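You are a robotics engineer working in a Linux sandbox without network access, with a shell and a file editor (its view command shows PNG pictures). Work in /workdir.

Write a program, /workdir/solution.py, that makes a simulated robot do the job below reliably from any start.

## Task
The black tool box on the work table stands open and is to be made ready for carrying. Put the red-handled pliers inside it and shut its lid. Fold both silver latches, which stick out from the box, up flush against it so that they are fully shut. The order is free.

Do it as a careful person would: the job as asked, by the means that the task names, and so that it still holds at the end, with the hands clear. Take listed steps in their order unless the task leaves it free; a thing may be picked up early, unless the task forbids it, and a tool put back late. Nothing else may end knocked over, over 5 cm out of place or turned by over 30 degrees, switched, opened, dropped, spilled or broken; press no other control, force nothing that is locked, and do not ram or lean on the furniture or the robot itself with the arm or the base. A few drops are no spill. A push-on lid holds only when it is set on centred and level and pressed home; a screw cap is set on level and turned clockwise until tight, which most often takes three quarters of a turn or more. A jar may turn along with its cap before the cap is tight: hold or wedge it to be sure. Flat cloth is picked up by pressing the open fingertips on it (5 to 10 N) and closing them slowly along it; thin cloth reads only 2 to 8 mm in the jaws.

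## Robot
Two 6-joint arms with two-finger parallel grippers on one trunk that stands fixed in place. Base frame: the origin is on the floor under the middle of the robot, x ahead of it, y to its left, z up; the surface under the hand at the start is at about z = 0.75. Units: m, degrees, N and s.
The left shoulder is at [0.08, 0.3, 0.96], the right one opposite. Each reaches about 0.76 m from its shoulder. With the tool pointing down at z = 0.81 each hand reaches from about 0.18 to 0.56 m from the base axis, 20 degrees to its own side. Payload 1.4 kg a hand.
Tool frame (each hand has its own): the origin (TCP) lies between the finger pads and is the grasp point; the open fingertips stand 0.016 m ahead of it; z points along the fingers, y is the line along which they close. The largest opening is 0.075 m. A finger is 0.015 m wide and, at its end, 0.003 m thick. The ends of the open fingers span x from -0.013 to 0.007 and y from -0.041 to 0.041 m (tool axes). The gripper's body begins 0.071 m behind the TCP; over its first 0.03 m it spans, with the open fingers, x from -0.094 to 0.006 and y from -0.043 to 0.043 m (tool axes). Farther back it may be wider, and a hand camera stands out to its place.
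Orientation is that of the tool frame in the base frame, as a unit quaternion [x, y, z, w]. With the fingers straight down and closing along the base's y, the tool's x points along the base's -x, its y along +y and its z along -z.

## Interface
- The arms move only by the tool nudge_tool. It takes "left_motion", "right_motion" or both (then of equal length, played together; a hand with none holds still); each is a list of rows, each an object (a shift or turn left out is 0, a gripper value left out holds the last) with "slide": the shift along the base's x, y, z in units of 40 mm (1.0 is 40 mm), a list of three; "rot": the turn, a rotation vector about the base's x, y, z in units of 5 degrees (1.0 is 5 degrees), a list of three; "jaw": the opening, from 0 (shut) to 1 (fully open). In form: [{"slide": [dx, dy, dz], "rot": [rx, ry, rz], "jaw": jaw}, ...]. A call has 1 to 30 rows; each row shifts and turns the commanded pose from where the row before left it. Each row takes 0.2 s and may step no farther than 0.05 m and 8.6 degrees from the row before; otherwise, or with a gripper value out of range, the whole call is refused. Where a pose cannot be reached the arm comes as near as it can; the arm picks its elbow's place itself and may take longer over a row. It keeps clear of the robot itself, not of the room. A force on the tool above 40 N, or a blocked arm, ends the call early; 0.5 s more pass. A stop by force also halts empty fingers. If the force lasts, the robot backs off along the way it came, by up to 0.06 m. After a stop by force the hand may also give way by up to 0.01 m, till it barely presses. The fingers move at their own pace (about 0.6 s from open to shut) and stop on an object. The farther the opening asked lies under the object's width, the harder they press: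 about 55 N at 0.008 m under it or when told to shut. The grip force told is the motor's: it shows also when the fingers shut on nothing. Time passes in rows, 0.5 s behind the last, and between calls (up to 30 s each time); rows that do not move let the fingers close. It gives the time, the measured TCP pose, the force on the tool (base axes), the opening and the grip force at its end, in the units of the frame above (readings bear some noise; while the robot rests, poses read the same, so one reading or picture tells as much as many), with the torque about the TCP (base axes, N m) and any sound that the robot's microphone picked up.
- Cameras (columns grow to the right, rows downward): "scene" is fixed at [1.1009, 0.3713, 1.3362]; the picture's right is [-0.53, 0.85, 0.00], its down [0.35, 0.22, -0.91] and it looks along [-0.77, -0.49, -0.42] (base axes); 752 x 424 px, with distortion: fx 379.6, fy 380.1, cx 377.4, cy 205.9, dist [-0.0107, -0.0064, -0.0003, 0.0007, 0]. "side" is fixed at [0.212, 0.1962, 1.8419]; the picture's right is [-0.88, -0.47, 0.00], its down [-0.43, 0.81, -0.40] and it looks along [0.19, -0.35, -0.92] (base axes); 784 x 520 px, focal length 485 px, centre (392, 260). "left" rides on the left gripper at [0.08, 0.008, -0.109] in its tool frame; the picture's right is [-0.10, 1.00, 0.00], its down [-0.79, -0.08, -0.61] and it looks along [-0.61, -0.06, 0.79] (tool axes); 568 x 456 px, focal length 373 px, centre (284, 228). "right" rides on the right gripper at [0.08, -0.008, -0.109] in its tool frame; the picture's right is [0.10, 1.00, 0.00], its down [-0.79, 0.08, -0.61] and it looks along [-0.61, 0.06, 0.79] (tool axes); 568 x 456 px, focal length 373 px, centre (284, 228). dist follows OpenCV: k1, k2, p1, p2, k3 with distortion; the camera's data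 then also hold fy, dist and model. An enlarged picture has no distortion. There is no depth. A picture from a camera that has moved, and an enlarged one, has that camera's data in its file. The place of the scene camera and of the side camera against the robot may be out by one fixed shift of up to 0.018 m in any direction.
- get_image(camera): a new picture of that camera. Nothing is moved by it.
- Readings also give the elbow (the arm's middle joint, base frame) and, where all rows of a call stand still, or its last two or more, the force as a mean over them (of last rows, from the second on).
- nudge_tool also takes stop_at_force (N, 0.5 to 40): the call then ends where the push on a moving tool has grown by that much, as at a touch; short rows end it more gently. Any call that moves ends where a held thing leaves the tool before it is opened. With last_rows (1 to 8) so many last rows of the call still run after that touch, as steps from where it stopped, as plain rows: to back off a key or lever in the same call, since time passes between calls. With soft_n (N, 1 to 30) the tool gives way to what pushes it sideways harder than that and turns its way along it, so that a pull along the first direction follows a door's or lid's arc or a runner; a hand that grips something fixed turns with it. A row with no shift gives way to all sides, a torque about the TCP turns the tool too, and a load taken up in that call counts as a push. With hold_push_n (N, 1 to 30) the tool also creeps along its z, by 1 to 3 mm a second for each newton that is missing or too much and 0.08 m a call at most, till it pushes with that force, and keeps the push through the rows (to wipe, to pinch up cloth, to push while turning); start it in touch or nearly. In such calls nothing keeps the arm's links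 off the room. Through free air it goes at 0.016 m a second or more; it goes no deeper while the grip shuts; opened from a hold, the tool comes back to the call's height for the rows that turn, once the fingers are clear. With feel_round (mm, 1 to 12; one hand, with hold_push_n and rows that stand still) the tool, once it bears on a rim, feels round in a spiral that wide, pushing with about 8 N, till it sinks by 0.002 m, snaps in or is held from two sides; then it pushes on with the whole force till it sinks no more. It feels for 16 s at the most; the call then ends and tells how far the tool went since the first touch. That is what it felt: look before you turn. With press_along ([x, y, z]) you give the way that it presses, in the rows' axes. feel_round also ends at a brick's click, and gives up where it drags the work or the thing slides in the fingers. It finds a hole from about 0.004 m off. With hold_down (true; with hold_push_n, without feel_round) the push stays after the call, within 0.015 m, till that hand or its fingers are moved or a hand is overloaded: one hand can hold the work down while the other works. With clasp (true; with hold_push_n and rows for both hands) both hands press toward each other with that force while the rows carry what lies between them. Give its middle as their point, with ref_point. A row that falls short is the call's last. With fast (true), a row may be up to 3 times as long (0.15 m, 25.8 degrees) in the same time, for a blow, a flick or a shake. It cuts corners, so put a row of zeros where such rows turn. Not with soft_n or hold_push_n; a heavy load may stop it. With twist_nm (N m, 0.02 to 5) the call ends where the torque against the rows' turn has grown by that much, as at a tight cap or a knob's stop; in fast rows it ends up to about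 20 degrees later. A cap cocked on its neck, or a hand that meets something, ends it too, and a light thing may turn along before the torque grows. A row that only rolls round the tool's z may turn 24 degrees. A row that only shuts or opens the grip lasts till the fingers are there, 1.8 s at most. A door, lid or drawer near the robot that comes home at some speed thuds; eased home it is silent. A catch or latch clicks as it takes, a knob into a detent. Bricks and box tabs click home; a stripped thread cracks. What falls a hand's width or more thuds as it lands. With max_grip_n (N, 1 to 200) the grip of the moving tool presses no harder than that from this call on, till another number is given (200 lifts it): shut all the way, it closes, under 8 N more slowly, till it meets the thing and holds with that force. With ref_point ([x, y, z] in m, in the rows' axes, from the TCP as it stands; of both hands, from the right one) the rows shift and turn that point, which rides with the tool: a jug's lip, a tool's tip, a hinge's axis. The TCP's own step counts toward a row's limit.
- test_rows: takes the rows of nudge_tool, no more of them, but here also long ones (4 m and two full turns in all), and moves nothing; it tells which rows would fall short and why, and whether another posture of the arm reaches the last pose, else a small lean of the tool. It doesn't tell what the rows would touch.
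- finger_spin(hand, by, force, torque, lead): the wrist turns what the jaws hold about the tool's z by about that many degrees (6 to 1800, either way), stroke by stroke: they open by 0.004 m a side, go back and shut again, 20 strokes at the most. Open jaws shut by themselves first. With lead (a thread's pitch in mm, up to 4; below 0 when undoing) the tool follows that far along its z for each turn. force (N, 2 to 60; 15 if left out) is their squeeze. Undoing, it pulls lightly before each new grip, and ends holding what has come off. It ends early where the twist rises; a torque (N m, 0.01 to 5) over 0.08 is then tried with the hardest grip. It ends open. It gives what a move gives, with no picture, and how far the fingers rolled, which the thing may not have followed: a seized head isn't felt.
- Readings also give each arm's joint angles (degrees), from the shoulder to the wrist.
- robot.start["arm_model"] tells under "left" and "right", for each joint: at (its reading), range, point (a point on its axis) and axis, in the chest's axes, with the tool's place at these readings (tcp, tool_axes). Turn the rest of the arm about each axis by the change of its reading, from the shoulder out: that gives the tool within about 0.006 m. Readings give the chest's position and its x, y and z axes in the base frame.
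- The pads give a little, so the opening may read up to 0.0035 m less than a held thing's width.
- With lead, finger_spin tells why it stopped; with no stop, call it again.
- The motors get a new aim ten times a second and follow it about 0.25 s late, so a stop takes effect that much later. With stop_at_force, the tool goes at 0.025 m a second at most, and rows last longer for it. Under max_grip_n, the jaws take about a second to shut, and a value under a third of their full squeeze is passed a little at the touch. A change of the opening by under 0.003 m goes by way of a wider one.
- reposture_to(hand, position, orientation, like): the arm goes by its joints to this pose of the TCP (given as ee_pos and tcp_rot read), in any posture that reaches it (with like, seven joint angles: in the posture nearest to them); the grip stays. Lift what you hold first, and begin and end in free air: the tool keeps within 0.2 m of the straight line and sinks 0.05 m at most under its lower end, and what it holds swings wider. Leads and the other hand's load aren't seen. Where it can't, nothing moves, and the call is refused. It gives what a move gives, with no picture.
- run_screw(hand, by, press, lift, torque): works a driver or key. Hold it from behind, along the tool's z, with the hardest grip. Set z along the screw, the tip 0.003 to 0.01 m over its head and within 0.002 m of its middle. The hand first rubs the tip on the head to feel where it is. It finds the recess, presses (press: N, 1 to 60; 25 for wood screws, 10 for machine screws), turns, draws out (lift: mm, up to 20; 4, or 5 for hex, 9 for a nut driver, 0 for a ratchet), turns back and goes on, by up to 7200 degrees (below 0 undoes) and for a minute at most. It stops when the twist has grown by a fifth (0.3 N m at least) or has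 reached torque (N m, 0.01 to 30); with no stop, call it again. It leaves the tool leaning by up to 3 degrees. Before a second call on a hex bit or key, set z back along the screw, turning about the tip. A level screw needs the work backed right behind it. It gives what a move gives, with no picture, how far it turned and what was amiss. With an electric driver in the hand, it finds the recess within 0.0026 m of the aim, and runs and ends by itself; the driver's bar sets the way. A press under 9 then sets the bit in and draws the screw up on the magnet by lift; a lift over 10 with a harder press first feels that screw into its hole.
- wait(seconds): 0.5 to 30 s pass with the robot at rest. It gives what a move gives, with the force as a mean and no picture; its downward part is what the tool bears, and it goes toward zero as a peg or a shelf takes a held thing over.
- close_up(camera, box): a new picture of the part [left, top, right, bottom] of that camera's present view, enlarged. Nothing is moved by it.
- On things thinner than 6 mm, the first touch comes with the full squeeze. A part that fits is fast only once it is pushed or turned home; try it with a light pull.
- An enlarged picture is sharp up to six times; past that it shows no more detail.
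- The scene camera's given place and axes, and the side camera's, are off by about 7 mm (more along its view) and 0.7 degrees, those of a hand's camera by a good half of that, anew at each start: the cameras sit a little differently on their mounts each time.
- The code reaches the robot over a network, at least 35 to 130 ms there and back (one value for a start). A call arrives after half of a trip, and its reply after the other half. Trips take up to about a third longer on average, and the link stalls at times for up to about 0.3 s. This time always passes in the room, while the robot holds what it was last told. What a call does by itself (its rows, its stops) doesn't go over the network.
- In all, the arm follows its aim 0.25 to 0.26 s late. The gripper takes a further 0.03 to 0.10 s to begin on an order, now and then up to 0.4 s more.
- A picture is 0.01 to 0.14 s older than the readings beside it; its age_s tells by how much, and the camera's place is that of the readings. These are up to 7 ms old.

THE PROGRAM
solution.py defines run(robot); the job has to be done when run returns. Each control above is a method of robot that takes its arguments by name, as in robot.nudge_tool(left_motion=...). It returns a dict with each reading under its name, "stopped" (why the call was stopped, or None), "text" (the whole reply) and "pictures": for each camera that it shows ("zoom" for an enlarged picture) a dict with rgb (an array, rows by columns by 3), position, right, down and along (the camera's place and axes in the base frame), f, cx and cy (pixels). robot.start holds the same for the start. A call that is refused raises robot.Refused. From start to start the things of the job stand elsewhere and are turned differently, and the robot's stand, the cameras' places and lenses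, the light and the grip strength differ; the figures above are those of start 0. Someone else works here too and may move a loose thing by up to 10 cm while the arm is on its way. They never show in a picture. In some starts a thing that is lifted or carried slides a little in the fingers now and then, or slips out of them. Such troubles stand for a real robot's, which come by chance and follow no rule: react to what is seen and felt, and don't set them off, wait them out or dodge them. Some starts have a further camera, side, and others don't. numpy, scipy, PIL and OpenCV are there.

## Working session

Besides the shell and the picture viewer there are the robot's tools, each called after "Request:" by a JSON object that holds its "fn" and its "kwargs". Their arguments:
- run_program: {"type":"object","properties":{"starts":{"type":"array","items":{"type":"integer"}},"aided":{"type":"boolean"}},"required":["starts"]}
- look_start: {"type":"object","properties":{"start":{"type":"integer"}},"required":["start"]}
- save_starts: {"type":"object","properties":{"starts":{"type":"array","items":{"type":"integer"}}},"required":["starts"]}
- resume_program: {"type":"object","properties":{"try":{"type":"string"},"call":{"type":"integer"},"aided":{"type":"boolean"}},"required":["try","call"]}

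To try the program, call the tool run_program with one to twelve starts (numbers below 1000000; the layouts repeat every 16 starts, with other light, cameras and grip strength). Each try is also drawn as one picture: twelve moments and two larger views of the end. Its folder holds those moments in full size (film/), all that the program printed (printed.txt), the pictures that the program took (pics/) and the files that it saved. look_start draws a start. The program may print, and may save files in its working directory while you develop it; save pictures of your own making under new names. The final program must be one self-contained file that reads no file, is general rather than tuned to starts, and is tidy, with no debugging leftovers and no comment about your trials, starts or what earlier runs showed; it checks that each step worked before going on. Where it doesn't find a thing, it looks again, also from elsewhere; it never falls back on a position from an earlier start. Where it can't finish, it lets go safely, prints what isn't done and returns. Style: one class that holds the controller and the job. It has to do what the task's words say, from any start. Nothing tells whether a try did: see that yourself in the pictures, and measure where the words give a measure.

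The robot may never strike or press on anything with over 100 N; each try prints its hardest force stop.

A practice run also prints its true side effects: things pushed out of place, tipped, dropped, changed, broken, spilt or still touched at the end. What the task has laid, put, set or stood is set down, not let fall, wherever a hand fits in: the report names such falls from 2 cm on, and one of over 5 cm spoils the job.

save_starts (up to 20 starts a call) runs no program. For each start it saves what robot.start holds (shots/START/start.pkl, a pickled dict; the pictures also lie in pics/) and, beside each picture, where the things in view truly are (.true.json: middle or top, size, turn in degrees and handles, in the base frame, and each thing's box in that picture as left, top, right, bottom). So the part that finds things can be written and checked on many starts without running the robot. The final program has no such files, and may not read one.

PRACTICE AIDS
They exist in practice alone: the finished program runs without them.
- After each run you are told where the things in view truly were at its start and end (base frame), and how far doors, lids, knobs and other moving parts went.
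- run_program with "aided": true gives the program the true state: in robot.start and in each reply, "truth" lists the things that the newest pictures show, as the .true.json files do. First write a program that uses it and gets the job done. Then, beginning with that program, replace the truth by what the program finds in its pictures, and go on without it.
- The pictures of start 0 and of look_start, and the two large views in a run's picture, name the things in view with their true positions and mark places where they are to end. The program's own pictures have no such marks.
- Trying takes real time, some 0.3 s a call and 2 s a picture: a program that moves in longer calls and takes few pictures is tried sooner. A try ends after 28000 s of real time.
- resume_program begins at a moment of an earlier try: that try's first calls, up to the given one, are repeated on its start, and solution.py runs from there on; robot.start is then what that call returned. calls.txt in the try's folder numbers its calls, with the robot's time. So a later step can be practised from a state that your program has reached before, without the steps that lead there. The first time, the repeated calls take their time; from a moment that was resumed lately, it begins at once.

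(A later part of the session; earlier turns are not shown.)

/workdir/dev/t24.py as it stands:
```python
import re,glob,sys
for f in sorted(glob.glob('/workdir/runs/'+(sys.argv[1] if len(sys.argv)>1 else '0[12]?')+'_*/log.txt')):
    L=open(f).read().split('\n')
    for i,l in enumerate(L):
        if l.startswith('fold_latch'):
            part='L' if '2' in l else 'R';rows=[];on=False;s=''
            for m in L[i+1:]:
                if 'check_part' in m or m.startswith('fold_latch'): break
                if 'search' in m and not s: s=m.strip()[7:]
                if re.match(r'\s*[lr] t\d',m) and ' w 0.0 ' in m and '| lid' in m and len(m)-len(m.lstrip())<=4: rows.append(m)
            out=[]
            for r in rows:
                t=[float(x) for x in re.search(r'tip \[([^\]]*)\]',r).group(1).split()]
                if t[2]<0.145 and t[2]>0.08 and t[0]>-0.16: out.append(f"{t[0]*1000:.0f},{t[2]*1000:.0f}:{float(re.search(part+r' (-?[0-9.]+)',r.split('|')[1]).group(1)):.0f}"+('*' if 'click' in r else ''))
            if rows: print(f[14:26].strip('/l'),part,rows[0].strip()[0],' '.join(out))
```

Request:
{"fn": "run_program", "kwargs": {"starts": [210,216,208,220,221,222,223], "aided": true}}

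```text
start 210: the program ran to its end; ended at 346 s after 158 calls; force stops 0; side effects: none; picture: runs/024_start210/film.png
truly, at the start (base frame, m): pliers middle [0.334, -0.149, 0.758], turned -129.0 degrees; tool box top [0.622, 0.07, 0.76], turned -135.0 degrees; tool box lid middle [0.742, -0.059, 0.975], turned to 105.0 degrees (shut 0.0, open 105.0); left catch middle [0.607, 0.236, 0.841], turned to 100.0 degrees (shut 0.0, open 100.0); right catch middle [0.452, 0.081, 0.835], turned to 100.0 degrees (shut 0.0, open 100.0); screw middle [0.537, -0.221, 0.821], turned -135.0 degrees; chair seat middle [0.538, -0.492, 0.79], turned -135.0 degrees; tool box middle [0.621, 0.069, 0.82], turned -135.0 degrees; flat screwdriver middle [0.336, -0.679, 0.764], turned -39.0 degrees; screw tray middle [0.771, -0.207, 0.77], turned -135.0 degrees
truly, at the end (base frame, m): tool box lid middle [0.615, 0.073, 0.921], turned to -0.0 degrees (shut 0.0, open 105.0); left catch middle [0.613, 0.231, 0.872], turned to 0.1 degrees (shut 0.0, open 100.0); right catch middle [0.458, 0.074, 0.869], turned to 0.0 degrees (shut 0.0, open 100.0); chair seat middle [0.538, -0.492, 0.79], turned -135.0 degrees; flat screwdriver middle [0.336, -0.679, 0.764], turned -39.0 degrees; screw middle [0.537, -0.221, 0.821], turned -135.0 degrees; screw middle [0.622, -0.316, 0.821], turned -135.0 degrees; tension knob middle [0.159, -0.78, 0.846], turned to 720.0 degrees (shut 0.0, open 2160.0); gas lift column middle [0.221, -0.834, 1.078], slid to 0.1 (shut 0.0, open 0.1); rocking housing middle [0.201, -0.816, 0.809], turned to -0.0 degrees (shut 0.0, open 12.0)
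truly, parts that move: tool box lid turns from 0 (shut) to 105 (open) degrees: 105 at the start, -0 to 105 on the way, -0 at the end; left catch turns from 0 (shut) to 100 (open) degrees: 100 at the start, 0.1 to 100 on the way, 0.1 at the end; right catch turns from 0 (shut) to 100 (open) degrees: 100 at the start, 0 to 100 on the way, 0 at the end; tension knob turns from 0 (shut) to 2160 (open) degrees: 720 at the start, 720 to 720 on the way, 720 at the end; gas lift column slides from 0 (shut) to 100 (open) mm: 100 at the start, 100 to 100 on the way, 100 at the end; rocking housing turns from 0 (shut) to 12 (open) degrees: -0 at the start, -0 to -0 on the way, -0 at the end
Trying again: the pliers have moved.
Done: the pliers are in the box, and its lid and both latches are shut.
t 345.6 cpu 117

start 216: the program ran to its end; ended at 278 s after 134 calls; force stops 0; side effects: none; picture: runs/024_start216/film.png
truly, at the start (base frame, m): pliers middle [0.39, -0.197, 0.758], turned -108.0 degrees; tool box top [0.658, 0.034, 0.76], turned -135.0 degrees; tool box lid middle [0.778, -0.095, 0.975], turned to 105.0 degrees (shut 0.0, open 105.0); left catch middle [0.642, 0.201, 0.841], turned to 100.0 degrees (shut 0.0, open 100.0); right catch middle [0.487, 0.045, 0.835], turned to 100.0 degrees (shut 0.0, open 100.0); screw middle [0.573, -0.256, 0.821], turned -135.0 degrees; chair seat middle [0.573, -0.527, 0.79], turned -135.0 degrees; screw middle [0.749, -0.227, 0.769], turned 156.0 degrees; tool box middle [0.656, 0.033, 0.82], turned -135.0 degrees; washer middle [0.766, -0.319, 0.751], turned -135.0 degrees; screw middle [0.767, -0.232, 0.771], turned -19.0 degrees; screw middle [0.776, -0.241, 0.77], turned -131.0 degrees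; flat screwdriver middle [0.372, -0.714, 0.764], turned -39.0 degrees; screw middle [0.779, -0.216, 0.767], turned 75.0 degrees; screw middle [0.785, -0.235, 0.771], turned -158.0 degrees; screw middle [0.793, -0.283, 0.766], turned -138.0 degrees
truly, at the end (base frame, m): tool box lid middle [0.651, 0.037, 0.921], turned to -0.0 degrees (shut 0.0, open 105.0); left catch middle [0.649, 0.196, 0.872], turned to 0.1 degrees (shut 0.0, open 100.0); right catch middle [0.494, 0.039, 0.869], turned to 0.0 degrees (shut 0.0, open 100.0); flat screwdriver middle [0.372, -0.714, 0.764], turned -39.0 degrees; chair seat middle [0.573, -0.527, 0.79], turned -135.0 degrees; screw middle [0.573, -0.256, 0.821], turned -135.0 degrees; tension knob middle [0.195, -0.815, 0.846], turned to 720.0 degrees (shut 0.0, open 2160.0); screw middle [0.658, -0.351, 0.821], turned -135.0 degrees; rocking housing middle [0.236, -0.852, 0.809], turned to -0.0 degrees (shut 0.0, open 12.0)
truly, parts that move: tool box lid turns from 0 (shut) to 105 (open) degrees: 105 at the start, -0 to 105 on the way, -0 at the end; left catch turns from 0 (shut) to 100 (open) degrees: 100 at the start, 0.1 to 100 on the way, 0.1 at the end; right catch turns from 0 (shut) to 100 (open) degrees: 100 at the start, 0 to 100 on the way, 0 at the end; tension knob turns from 0 (shut) to 2160 (open) degrees: 720 at the start, 720 to 720 on the way, 720 at the end; rocking housing turns from 0 (shut) to 12 (open) degrees: -0 at the start, -0 to -0 on the way, -0 at the end
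Done: the pliers are in the box, and its lid and both latches are shut.
t 278.2 cpu 89

start 208: the program ran to its end; ended at 246 s after 109 calls; force stops 0; side effects: none; picture: runs/024_start208/film.png
truly, at the start (base frame, m): pliers middle [0.251, -0.132, 0.758], turned -123.0 degrees; tool box top [0.587, -0.036, 0.76], turned -135.0 degrees; tool box lid middle [0.707, -0.165, 0.975], turned to 105.0 degrees (shut 0.0, open 105.0); left catch middle [0.572, 0.13, 0.841], turned to 100.0 degrees (shut 0.0, open 100.0); right catch middle [0.417, -0.025, 0.835], turned to 100.0 degrees (shut 0.0, open 100.0); screw middle [0.502, -0.327, 0.821], turned -135.0 degrees; screw middle [0.678, -0.298, 0.769], turned 156.0 degrees; screw middle [0.684, -0.295, 0.766], turned -90.0 degrees; screw middle [0.696, -0.303, 0.771], turned -19.0 degrees; chair seat middle [0.502, -0.598, 0.79], turned -135.0 degrees; screw middle [0.705, -0.312, 0.77], turned -131.0 degrees; washer middle [0.703, -0.286, 0.763], turned -75.0 degrees; screw middle [0.708, -0.287, 0.767], turned 75.0 degrees; screw middle [0.71, -0.266, 0.766], turned 48.0 degrees; tool box middle [0.585, -0.037, 0.82], turned -135.0 degrees; screw middle [0.714, -0.306, 0.771], turned -158.0 degrees
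truly, at the end (base frame, m): tool box lid middle [0.576, -0.037, 0.921], turned to -0.0 degrees (shut 0.0, open 105.0); left catch middle [0.57, 0.121, 0.872], turned to 0.1 degrees (shut 0.0, open 100.0); right catch middle [0.419, -0.039, 0.868], turned to 0.0 degrees (shut 0.0, open 100.0); screw middle [0.502, -0.327, 0.821], turned -135.0 degrees; chair seat middle [0.502, -0.598, 0.79], turned -135.0 degrees; screw middle [0.587, -0.422, 0.821], turned -135.0 degrees; flat screwdriver middle [0.301, -0.785, 0.764], turned -39.0 degrees
truly, parts that move: tool box lid turns from 0 (shut) to 105 (open) degrees: 105 at the start, -0 to 105 on the way, -0 at the end; left catch turns from 0 (shut) to 100 (open) degrees: 100 at the start, 0.1 to 100 on the way, 0.1 at the end; right catch turns from 0 (shut) to 100 (open) degrees: 100 at the start, 0 to 100 on the way, 0 at the end
Done: the pliers are in the box, and its lid and both latches are shut.
t 246.2 cpu 82

start 220: the program ran to its end; ended at 385 s after 200 calls; force stops 0; side effects: pliers was let fall 2 cm into its place; picture: runs/024_start220/film.png
truly, at the start (base frame, m): pliers middle [0.534, -0.234, 0.758], turned 90.0 degrees; tool box top [0.591, 0.139, 0.76], turned -90.0 degrees; tool box lid middle [0.767, 0.133, 0.975], turned to 105.0 degrees (shut 0.0, open 105.0); left catch middle [0.462, 0.247, 0.841], turned to 100.0 degrees (shut 0.0, open 100.0); right catch middle [0.463, 0.027, 0.835], turned to 100.0 degrees (shut 0.0, open 100.0); tool box middle [0.59, 0.137, 0.82], turned -90.0 degrees; screw middle [0.736, -0.126, 0.821], turned -90.0 degrees; cross-head screwdriver middle [0.766, 0.05, 0.764], turned -95.0 degrees
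truly, at the end (base frame, m): tool box lid middle [0.584, 0.136, 0.921], turned to -0.0 degrees (shut 0.0, open 105.0); left catch middle [0.47, 0.246, 0.872], turned to 0.0 degrees (shut 0.0, open 100.0); right catch middle [0.472, 0.026, 0.869], turned to 0.0 degrees (shut 0.0, open 100.0)
truly, parts that move: tool box lid turns from 0 (shut) to 105 (open) degrees: 105 at the start, -0 to 105 on the way, -0 at the end; left catch turns from 0 (shut) to 100 (open) degrees: 100 at the start, -0 to 100 on the way, 0 at the end; right catch turns from 0 (shut) to 100 (open) degrees: 100 at the start, 0 to 100 on the way, 0 at the end
Trying again: the pliers have moved.
Done: the pliers are in the box, and its lid and both latches are shut.
t 385.2 cpu 115

start 221: the program ran to its end; ended at 248 s after 104 calls; force stops 0; side effects: none; picture: runs/024_start221/film.png
truly, at the start (base frame, m): pliers middle [0.242, -0.131, 0.758], turned -128.0 degrees; tool box top [0.587, 0.034, 0.76], turned -135.0 degrees; tool box lid middle [0.707, -0.095, 0.975], turned to 105.0 degrees (shut 0.0, open 105.0); left catch middle [0.572, 0.201, 0.841], turned to 100.0 degrees (shut 0.0, open 100.0); right catch middle [0.417, 0.045, 0.835], turned to 100.0 degrees (shut 0.0, open 100.0); screw middle [0.502, -0.256, 0.821], turned -135.0 degrees; screw middle [0.587, -0.351, 0.821], turned -135.0 degrees; chair seat middle [0.502, -0.527, 0.79], turned -135.0 degrees; screw middle [0.678, -0.227, 0.769], turned 156.0 degrees; washer middle [0.696, -0.319, 0.751], turned -135.0 degrees; screw middle [0.696, -0.232, 0.771], turned -19.0 degrees; screw middle [0.705, -0.241, 0.77], turned -131.0 degrees; tool box middle [0.585, 0.033, 0.82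], turned -135.0 degrees; washer middle [0.703, -0.216, 0.763], turned -75.0 degrees; screw middle [0.708, -0.216, 0.767], turned 75.0 degrees; screw middle [0.717, -0.264, 0.766], turned -109.0 degrees
truly, at the end (base frame, m): tool box lid middle [0.581, 0.037, 0.921], turned to -0.0 degrees (shut 0.0, open 105.0); left catch middle [0.578, 0.195, 0.872], turned to 0.0 degrees (shut 0.0, open 100.0); right catch middle [0.424, 0.039, 0.869], turned to 0.0 degrees (shut 0.0, open 100.0); chair seat middle [0.502, -0.527, 0.79], turned -135.0 degrees; flat screwdriver middle [0.301, -0.714, 0.764], turned -39.0 degrees; screw middle [0.502, -0.256, 0.821], turned -135.0 degrees; screw middle [0.587, -0.351, 0.821], turned -135.0 degrees; tension knob middle [0.124, -0.815, 0.846], turned to 720.0 degrees (shut 0.0, open 2160.0); gas lift column middle [0.185, -0.869, 1.078], slid to 0.1 (shut 0.0, open 0.1)
truly, parts that move: tool box lid turns from 0 (shut) to 105 (open) degrees: 105 at the start, -0 to 105 on the way, -0 at the end; left catch turns from 0 (shut) to 100 (open) degrees: 100 at the start, -0 to 100 on the way, 0 at the end; right catch turns from 0 (shut) to 100 (open) degrees: 100 at the start, 0 to 100 on the way, 0 at the end; gas lift column slides from 0 (shut) to 100 (open) mm: 100 at the start, 100 to 100 on the way, 100 at the end; tension knob turns from 0 (shut) to 2160 (open) degrees: 720 at the start, 720 to 720 on the way, 720 at the end
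Done: the pliers are in the box, and its lid and both latches are shut.
t 248.0 cpu 82

start 222: the program ran to its end; ended at 229 s after 103 calls; force stops 0; side effects: none; picture: runs/024_start222/film.png
truly, at the start (base frame, m): pliers middle [0.27, -0.327, 0.758], turned 12.0 degrees; tool box top [0.587, -0.036, 0.76], turned -135.0 degrees; tool box lid middle [0.707, -0.165, 0.975], turned to 105.0 degrees (shut 0.0, open 105.0); left catch middle [0.572, 0.13, 0.841], turned to 100.0 degrees (shut 0.0, open 100.0); right catch middle [0.417, -0.025, 0.835], turned to 100.0 degrees (shut 0.0, open 100.0); screw middle [0.502, -0.327, 0.821], turned -135.0 degrees; screw middle [0.678, -0.298, 0.769], turned 156.0 degrees; screw middle [0.684, -0.295, 0.766], turned -90.0 degrees; screw middle [0.693, -0.305, 0.766], turned 174.0 degrees; screw middle [0.696, -0.303, 0.771], turned -19.0 degrees; chair seat middle [0.502, -0.598, 0.79], turned -135.0 degrees; washer middle [0.703, -0.286, 0.763], turned -75.0 degrees; screw middle [0.708, -0.287, 0.767], turned 75.0 degrees; screw middle [0.71, -0.266, 0.766], turned 48.0 degrees; tool box middle [0.585, -0.037, 0.82], turned -135.0 degrees; screw middle [0.715, -0.278, 0.766], turned -104.0 degrees
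truly, at the end (base frame, m): tool box lid middle [0.575, -0.037, 0.92], turned to -0.0 degrees (shut 0.0, open 105.0); left catch middle [0.569, 0.121, 0.871], turned to 0.1 degrees (shut 0.0, open 100.0); right catch middle [0.418, -0.039, 0.868], turned to 0.0 degrees (shut 0.0, open 100.0); screw middle [0.502, -0.327, 0.821], turned -135.0 degrees; chair seat middle [0.502, -0.598, 0.79], turned -135.0 degrees; screw middle [0.587, -0.422, 0.821], turned -135.0 degrees; flat screwdriver middle [0.301, -0.785, 0.764], turned -39.0 degrees; screw middle [0.674, -0.51, 0.821], turned -135.0 degrees
truly, parts that move: tool box lid turns from 0 (shut) to 105 (open) degrees: 105 at the start, -0 to 105 on the way, -0 at the end; left catch turns from 0 (shut) to 100 (open) degrees: 100 at the start, 0.1 to 100 on the way, 0.1 at the end; right catch turns from 0 (shut) to 100 (open) degrees: 100 at the start, 0 to 100 on the way, 0 at the end
Done: the pliers are in the box, and its lid and both latches are shut.
t 228.5 cpu 70

start 223: the program ran to its end; ended at 258 s after 123 calls; force stops 0; side effects: none; picture: runs/024_start223/film.png
truly, at the start (base frame, m): pliers middle [0.293, -0.112, 0.758], turned -75.0 degrees; tool box top [0.622, -0.001, 0.76], turned -135.0 degrees; tool box lid middle [0.742, -0.13, 0.975], turned to 105.0 degrees (shut 0.0, open 105.0); left catch middle [0.607, 0.166, 0.841], turned to 100.0 degrees (shut 0.0, open 100.0); right catch middle [0.452, 0.01, 0.835], turned to 100.0 degrees (shut 0.0, open 100.0); screw middle [0.537, -0.292, 0.821], turned -135.0 degrees; chair seat middle [0.538, -0.563, 0.79], turned -135.0 degrees; screw middle [0.713, -0.263, 0.769], turned 156.0 degrees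; screw middle [0.732, -0.267, 0.771], turned -19.0 degrees; washer middle [0.738, -0.251, 0.763], turned -75.0 degrees; screw middle [0.744, -0.252, 0.767], turned 75.0 degrees; screw middle [0.746, -0.231, 0.766], turned 48.0 degrees; screw middle [0.751, -0.242, 0.766], turned -104.0 degrees; tool box middle [0.621, -0.002, 0.82], turned -135.0 degrees; cross-head screwdriver middle [0.683, -0.188, 0.764], turned -140.0 degrees; screw tray middle [0.771, -0.278, 0.77], turned -135.0 degrees
truly, at the end (base frame, m): tool box lid middle [0.611, -0.003, 0.92], turned to -0.0 degrees (shut 0.0, open 105.0); left catch middle [0.604, 0.155, 0.871], turned to 0.1 degrees (shut 0.0, open 100.0); right catch middle [0.454, -0.006, 0.868], turned to 0.0 degrees (shut 0.0, open 100.0); chair seat middle [0.538, -0.563, 0.79], turned -135.0 degrees; flat screwdriver middle [0.336, -0.749, 0.764], turned -39.0 degrees; screw middle [0.622, -0.387, 0.821], turned -135.0 degrees; tension knob middle [0.159, -0.85, 0.846], turned to 720.0 degrees (shut 0.0, open 2160.0)
truly, parts that move: tool box lid turns from 0 (shut) to 105 (open) degrees: 105 at the start, -0 to 105 on the way, -0 at the end; left catch turns from 0 (shut) to 100 (open) degrees: 100 at the start, 0.1 to 100 on the way, 0.1 at the end; right catch turns from 0 (shut) to 100 (open) degrees: 100 at the start, 0 to 100 on the way, 0 at the end; tension knob turns from 0 (shut) to 2160 (open) degrees: 720 at the start, 720 to 720 on the way, 720 at the end
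Done: the pliers are in the box, and its lid and both latches are shut.
t 257.6 cpu 88
```

```bash
cd /workdir && python dev/t24.py 024 | cut -c1-400; cat dev/sl.sh; sed -n 1050,1275p main.py
```

```text
024_start208 R r -131,109:27 -127,111:18 -121,112:0*
024_start208 L l -132,108:39 -127,112:30 -123,115:22 -119,119:14 -114,122:0*
024_start210 R l -130,111:42 -125,114:33 -122,116:27 -117,119:17 -112,121:0*
024_start210 L l -133,105:47 -129,108:38 -126,110:30 -121,113:18 -115,118:0*
024_start216 R l -130,110:42 -126,114:34 -122,117:28 -117,121:20 -112,122:14 -107,124:0*
024_start216 R l -130,113:0 -124,119:0 -120,123:0 -115,123:0 -113,123:0 -109,123:0 -105,123:0 -104,123:-0
024_start216 L l -132,105:52 -128,109:42 -124,112:35 -119,114:28 -116,119:18 -110,123:0*
024_start220 R r -132,109:36 -127,111:28 -122,115:18 -119,117:12 -114,120:0*
024_start220 L r -132,97:50 -129,101:40 -125,105:28 -120,111:13 -115,117:-0*
024_start221 R l -132,110:31 -128,113:23 -124,116:15 -117,122:0*
024_start221 L l -133,105:45 -127,108:33 -124,110:26 -120,114:12 -115,117:-0*
024_start222 R r -130,109:24 -128,110:18 -121,111:0*
024_start222 L l -134,106:44 -131,108:38 -126,112:28 -121,116:16 -116,120:0*
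024_start223 R r -131,105:30 -127,106:18 -123,108:0*
024_start223 L l -131,107:41 -126,111:31 -122,115:22 -117,118:12 -111,123:0*
#!/bin/bash
# short log
sed -e 's/lid 105.0 L 100.0 R 100.0//' -e 's/trim \[0. 0. 0.\] //' -e 's/  */ /g' -e 's/\[ /[/g' -e 's/0\.\([0-9][0-9][0-9]\)/.\1/g' /workdir/runs/$1/log.txt | grep -v -e '^ *search' -e '^ *travel' -e '^ *picture' | cut -c1-${2:-210}
    # ------------------------------------------------------------------ putting the pliers in

    @staticmethod
    def hold(pitch, lean=0.0, jaw=OPEN):
        """The tool over a point of the pliers, facing their jaws, with its fingertips level with their underside."""
        lift = 0.01 * abs(np.sin(np.radians(pitch))) + jaw / 2 * abs(np.sin(np.radians(lean))) - PLIERS_MIDDLE
        return shift(z=lift) @ leaning(0, pitch, lean) @ FINGERTIP

    def plan_hold(self, side, jaw, places, half=0, ease=None):
        """The best way down to a place along the pliers, or along one half of them: (merit, side, path, jaw) or None.

        A hold to carry them by (with ease) is more upright than one to slide them by.
        """
        def build(along, pitch, lean, skew, flip, slant_x, slant_y):
            heights = np.array([0.13, 0.09, 0.05, 0.012, 0])
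            paths = (self.pliers.pose @ turn(Z, -half * self.pliers.spread / 2) @ shift(along, half * HANDLE[1][Y])
                     @ turn(Z, 180 * (flip > 0) + skew)
                     @ shift(slant_x * heights * (heights > 0.02), slant_y * np.maximum(heights - 0.03, 0), heights)
                     @ self.hold(pitch, lean, jaw))
            cost = 0.012 * abs(pitch) + 0.05 * (abs(lean) + abs(skew)) + 0.5 * np.hypot(slant_x, slant_y) + abs(half)
            if ease:
                cost += 0.07 * abs(lean) + 40 * abs(along - PLIERS_BALANCE) - np.interp(pitch, PITCHES, ease)
            return paths, cost

        limits = np.array((PITCHES[-1], 8, 0, 1, 0.8, 0.6) if ease else (50, 25, 20, 1, 1, 1))
        plan = self.search(build, [places, *zip(-limits, limits)], (side,), jaw, ("table",))
        return plan and (*plan, jaw)

    def plan_grasp(self, sides):
        """The best way to take both handles: (merit, side, path, jaw) or None."""
        places = [along for along in np.arange(-0.075, -0.046, 0.002) if self.pliers.width(along - 0.01) < 0.062]
        if not places:
            return None
        for side in set(sides) - set(self.ease):
            loads = [Pliers(inv(shift(PLIERS_BALANCE) @ self.hold(pitch))) for pitch in PITCHES]
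            self.ease[side] = [(self.plan_setting_down(side, load) or [-10])[0] for load in loads]
        return best_of(self.plan_hold(side, OPEN, (places[0], places[-1]), ease=self.ease[side]) for side in sides)

    def plan_tugging(self, sides):
        """The best way to pinch the neck or the jaws, which shuts the pliers, or else one handle."""
        holds = [(min(OPEN, self.pliers.width(-0.026) + 0.022), (-0.026, -0.016), 0),
                 (self.pliers.width(0.026) + 0.022, (0.014, 0.026), 0),
                 (PINCH, (-0.115, -0.07), 1), (PINCH, (-0.115, -0.07), -1)]
        return best_of(self.plan_hold(side, *hold) for side in sides for hold in holds)

    def plan_setting_down(self, side, load):
        """The best way down into the box for pliers that lie so in the hand: (merit, side, path) or None."""
        way = (self.box[:2, 3] - self.shoulder[side][:2]) @ self.box[:2, :2]
        outward = turn(Z, np.degrees(np.arctan2(way[Y], way[X])))
        heights = np.array([0.23, 0.18, 0.13, 0.09, 0.05, 0.012, 0])

        def build(x, y, roll, tilt, lean, slant_x, slant_y, rearing):
            end = outward @ leaning(0, tilt, lean) @ turn(Z, roll)
            outline = place(end @ FINGERTIP, load.points())[..., Z]
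            tips = place(end, [(0, -HELD / 2, 0), (0, HELD / 2, 0)])[..., Z]
            lift = np.maximum(PLIERS_MIDDLE - outline.min(-1), 0.002 - tips.min(-1))
            reared = outward @ turn(Y, -rearing * (heights / heights[0]) ** 2) @ inv(outward) @ end
            paths = self.box @ shift(x + slant_x * heights, y + slant_y * heights, lift + heights) @ reared @ FINGERTIP
            fall = lift + outline.mean(-1) - PLIERS_MIDDLE
            return paths, 25 * fall + 100 * np.maximum(fall - 0.014, 0) + 0.3 * np.hypot(slant_x, slant_y) + 0.005 * rearing

        bounds = ((-0.06, 0.06), (-0.14, 0.14), (-115, 115), (-10, 50), (-30, 30), (-0.7, 0.7), (-0.9, 0.9), (0, 45))
        return self.search(build, bounds, (side,), HELD + 0.012, ("floor", "table"), load=load)

    def pick_up(self):
        """Grasps the pliers and lifts them; returns the hand, or None if they had to be tugged into shape first."""
        sides = [side for side in SIDES if norm((self.pliers.middle - self.shoulder[side])[:2]) < 0.6]
        plan = self.plan_grasp(sides) or self.plan_tugging(sides)
        if not plan:
            self.obstacles.clear()
            raise RuntimeError("no hand can get at the pliers")
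        side, above = plan[1], plan[2][0]
        self.park(other(side))
        self.sight_box(side, above)
        self.pliers = self.inspect_pliers(side, self.pliers, above)
        if not self.pliers:
            raise RuntimeError("the pliers are no longer where they were")
        grasping = self.plan_grasp([side])
        plan = grasping or self.plan_tugging([side])
        if not plan:
            raise RuntimeError(f"the {side} hand cannot get at the pliers")
        width = self.seize(*plan[1:])
        if not grasping:
            self.tug(side)
            return None
        if abs(width - HELD) > 0.012:
            self.grip(side, OPEN)
            raise RuntimeError("the pliers were not caught by both handles")
        load = inv(self.tool(side)) @ self.pliers.pose
        self.load[side] = Pliers(shift(y=-load[Y, 3]) @ load)
        self.lift_out(side)
        return side

    def seize(self, side, path, jaw):
        """Goes down the path and shuts the fingers on the pliers; returns their width.

        A look on the way centres the fingers. A look at the table, whose height is then felt,
        places them along the pliers, and tells whether it is the table that they have met.
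        """
        self.travel(side, path[0], jaw)
        self.move(side, path[1], pace=0.02)
        if not self.sink(side, path[2]):
            self.note_obstacle(side)
        path = inv(self.pliers.pose) @ path
        self.follow_pliers(self.spot_pliers(self.take_picture(side), self.pliers), lengthwise=False)
        self.settle(side, self.pliers.pose @ path[2], most=0.012)
        for _ in range(3):
            if self.sink(side, self.pliers.pose @ path[3]):
                self.touch_down(side, self.pliers.pose @ path[3], 0.045, give=0.007)
            raised = self.pliers.pose[Z, 3] - self.miss(side, self.pliers.pose @ path[4])[Z] - self.table - PLIERS_MIDDLE
            picture = self.take_picture(side)
            touched, below = (self.spot_pliers(picture, self.pliers, height) for height in (raised, 0.0))
            held_up = raised > 0.01 and below.score > touched.score
            self.follow_pliers(below if held_up else touched)
            along, across, _ = (inv(self.pliers.pose) @ self.tool(side) - path[4])[:3, 3]
            if held_up and (abs(across) < 0.008 or raised > 0.028):
                self.note_obstacle(side)
            if abs(along) < 0.009 and abs(across) < 0.01 and not held_up:
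                return self.grip(side, 0.0)
            self.move(side, shift(z=0.025) @ self.tool(side), pace=0.01)
            self.settle(side, shift(z=0.015) @ self.pliers.pose @ path[3], within=0.001)
        raise RuntimeError("the fingers do not come down around the pliers")

    def follow_pliers(self, seen, lengthwise=True):
        """Takes up where a look from right over the pliers has shown them, if that is near where they were."""
        change = inv(self.pliers.pose) @ seen.pose
        if not seen.likely:
            raise RuntimeError("the pliers are no longer where they were")
        if (abs(change[:2, 3]) > (0.045, 0.022)).any() or change[X, X] < 0.96 or seen.spread > self.pliers.spread + 12:
            self.pliers = seen
            raise RuntimeError("the pliers have moved")
        change[X, 3] *= lengthwise
        self.pliers = self.pliers._replace(pose=self.pliers.pose @ change)

    def note_obstacle(self, side):
        """Marks the thing that holds the hand up, on the side that the torque points to, and gives up this go."""
        torque = self.reading[side + "_ft_torque"]
        along, across = np.array([-torque[Y], torque[X], 0]) @ self.pliers.pose[:3, :2]
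        if abs(across) > 0.5 * abs(along):
            heading, distance = 90 * np.sign(across), self.jaw[side] / 2 + 0.008
        else:
            heading, distance = 180 * (along < 0), 0.05
        x, y = (inv(self.pliers.pose) @ self.tool(side))[:2, 3]
        self.obstacles.append(self.pliers.pose @ shift(x, y, -PLIERS_MIDDLE) @ turn(Z, heading)
                              @ shift(distance + OBSTACLE[X], 0, OBSTACLE[Z]))
        raise RuntimeError("something lies too close beside the pliers")

    def tug(self, side):
        """Slides the pinched pliers to where they lie most freely: off an obstacle, else toward or away from the box."""
        way, lengths = (self.box[:3, 3] - self.pliers.middle) * (1, 1, 0), np.linspace(-0.06, 0.12, 10)
        for frame in self.obstacles:
            if distances(self.pliers.middle, frame, OBSTACLE) < 0.07:
                way, lengths = -frame[:3, X], np.linspace(0.04, 0.06, 3)
        slides = shift(*(lengths[:, None] * way / norm(way)).T)
        raised = place(slides, self.pliers.points()) + (0, 0, CLUTTER)
        free = np.min([distances(raised, frame, half) for frame, half, name in zip(*self.solids()) if name != "table"], 0)
        joints, room = self.inverse(side, slides @ self.tool(side))
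        fits = (room > 2) & (self.clearance(side, joints, PINCH, self.solids(), ("table",)) > 0.005)
        slide = slides[np.argmax(free.mean(1) + free.min(1) + fits)]
        self.move(side, shift(z=0.003) @ slide @ self.tool(side), pace=0.008)
        self.pliers = self.pliers.moved(slide)
        self.release(side)
        self.back_off(side)

    def lift_out(self, side):
        """Lifts the pliers, after drawing them sideways if something stands over them."""
        def build(x, y, slant_x, slant_y):
            heights, drawn = np.array([0.012, 0.012, 0.05, 0.1, 0.15, 0.2]), np.array([0, 1, 1, 1, 1, 1])
            paths = shift(x * drawn + slant_x * heights, y * drawn + slant_y * heights, heights) @ self.tool(side)
            return paths, 10 * np.hypot(x, y) + 0.5 * np.hypot(slant_x, slant_y)

        bounds = ((-0.1, 0.1), (-0.1, 0.1), (-0.6, 0.6), (-0.6, 0.6))
        plan = self.search(build, bounds, (side,), HELD, ("table",), load=self.load[side], least=-0.01)
        if not plan:
            raise RuntimeError("the pliers cannot be lifted from there")
        self.way_up = plan[2]
        self.move(side, self.way_up, pace=0.015)

    def holds(self, side):
        """Whether the hand still has the pliers; if not, they are taken to lie under it."""
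        if self.load[side] is not None and self.reading[side + "_grip_width"] < 0.008:
            self.pliers, self.load[side] = self.lying_below(side), None
        return self.load[side] is not None

    def lying_below(self, side):
        """The held pliers, as they would lie on the table right under the hand."""
        pose = self.tool(side) @ self.load[side].pose
        heading = np.degrees(np.arctan2(pose[Y, X], pose[X, X]))
        return Pliers(shift(*pose[:2, 3], self.table + PLIERS_MIDDLE) @ turn(Z, heading))

    def set_down(self, side):
        """Carries the pliers over the box, lowers them till they rest on its floor and lets go."""
        self.find_box()
        plan = self.plan_setting_down(side, self.load[side])
        if not plan:
            raise RuntimeError("there is no way to set the pliers down in the box")
        path, box = plan[2], self.box
        self.travel(side, path[0], pace=0.025)
        if not self.observe(self.take_picture(side)):
            self.find_box()
        if not self.holds(side) or norm((self.box - box)[:3, 3]) > 0.025:
            raise RuntimeError("the pliers have slipped or the box has moved")
        path = self.box @ inv(box) @ path
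        self.settle(side, path[0], within=0.004)
        self.move(side, path[1:-1], pace=0.012)
        self.let_go(side, path[-2])
        self.move(side, path[-3::-1], pace=0.02)

    def let_go(self, side, pose):
        """Lowers the pliers from the pose till they bear on what is under them, and opens the fingers a little."""
        self.touch_down(side, pose, 0.075, give=0.018)
        self.pliers, self.load[side] = self.lying_below(side), None
        self.release(side)

    def stow_pliers(self):
        """One go at the pliers; True once they are seen to lie in the box."""
        side = next((side for side in SIDES if self.holds(side)), None)
        if side is None:
            self.find_pliers()
            if self.in_box(self.pliers):
                return True
            side = self.pick_up()
        if side:
            self.set_down(side)
        return False
```

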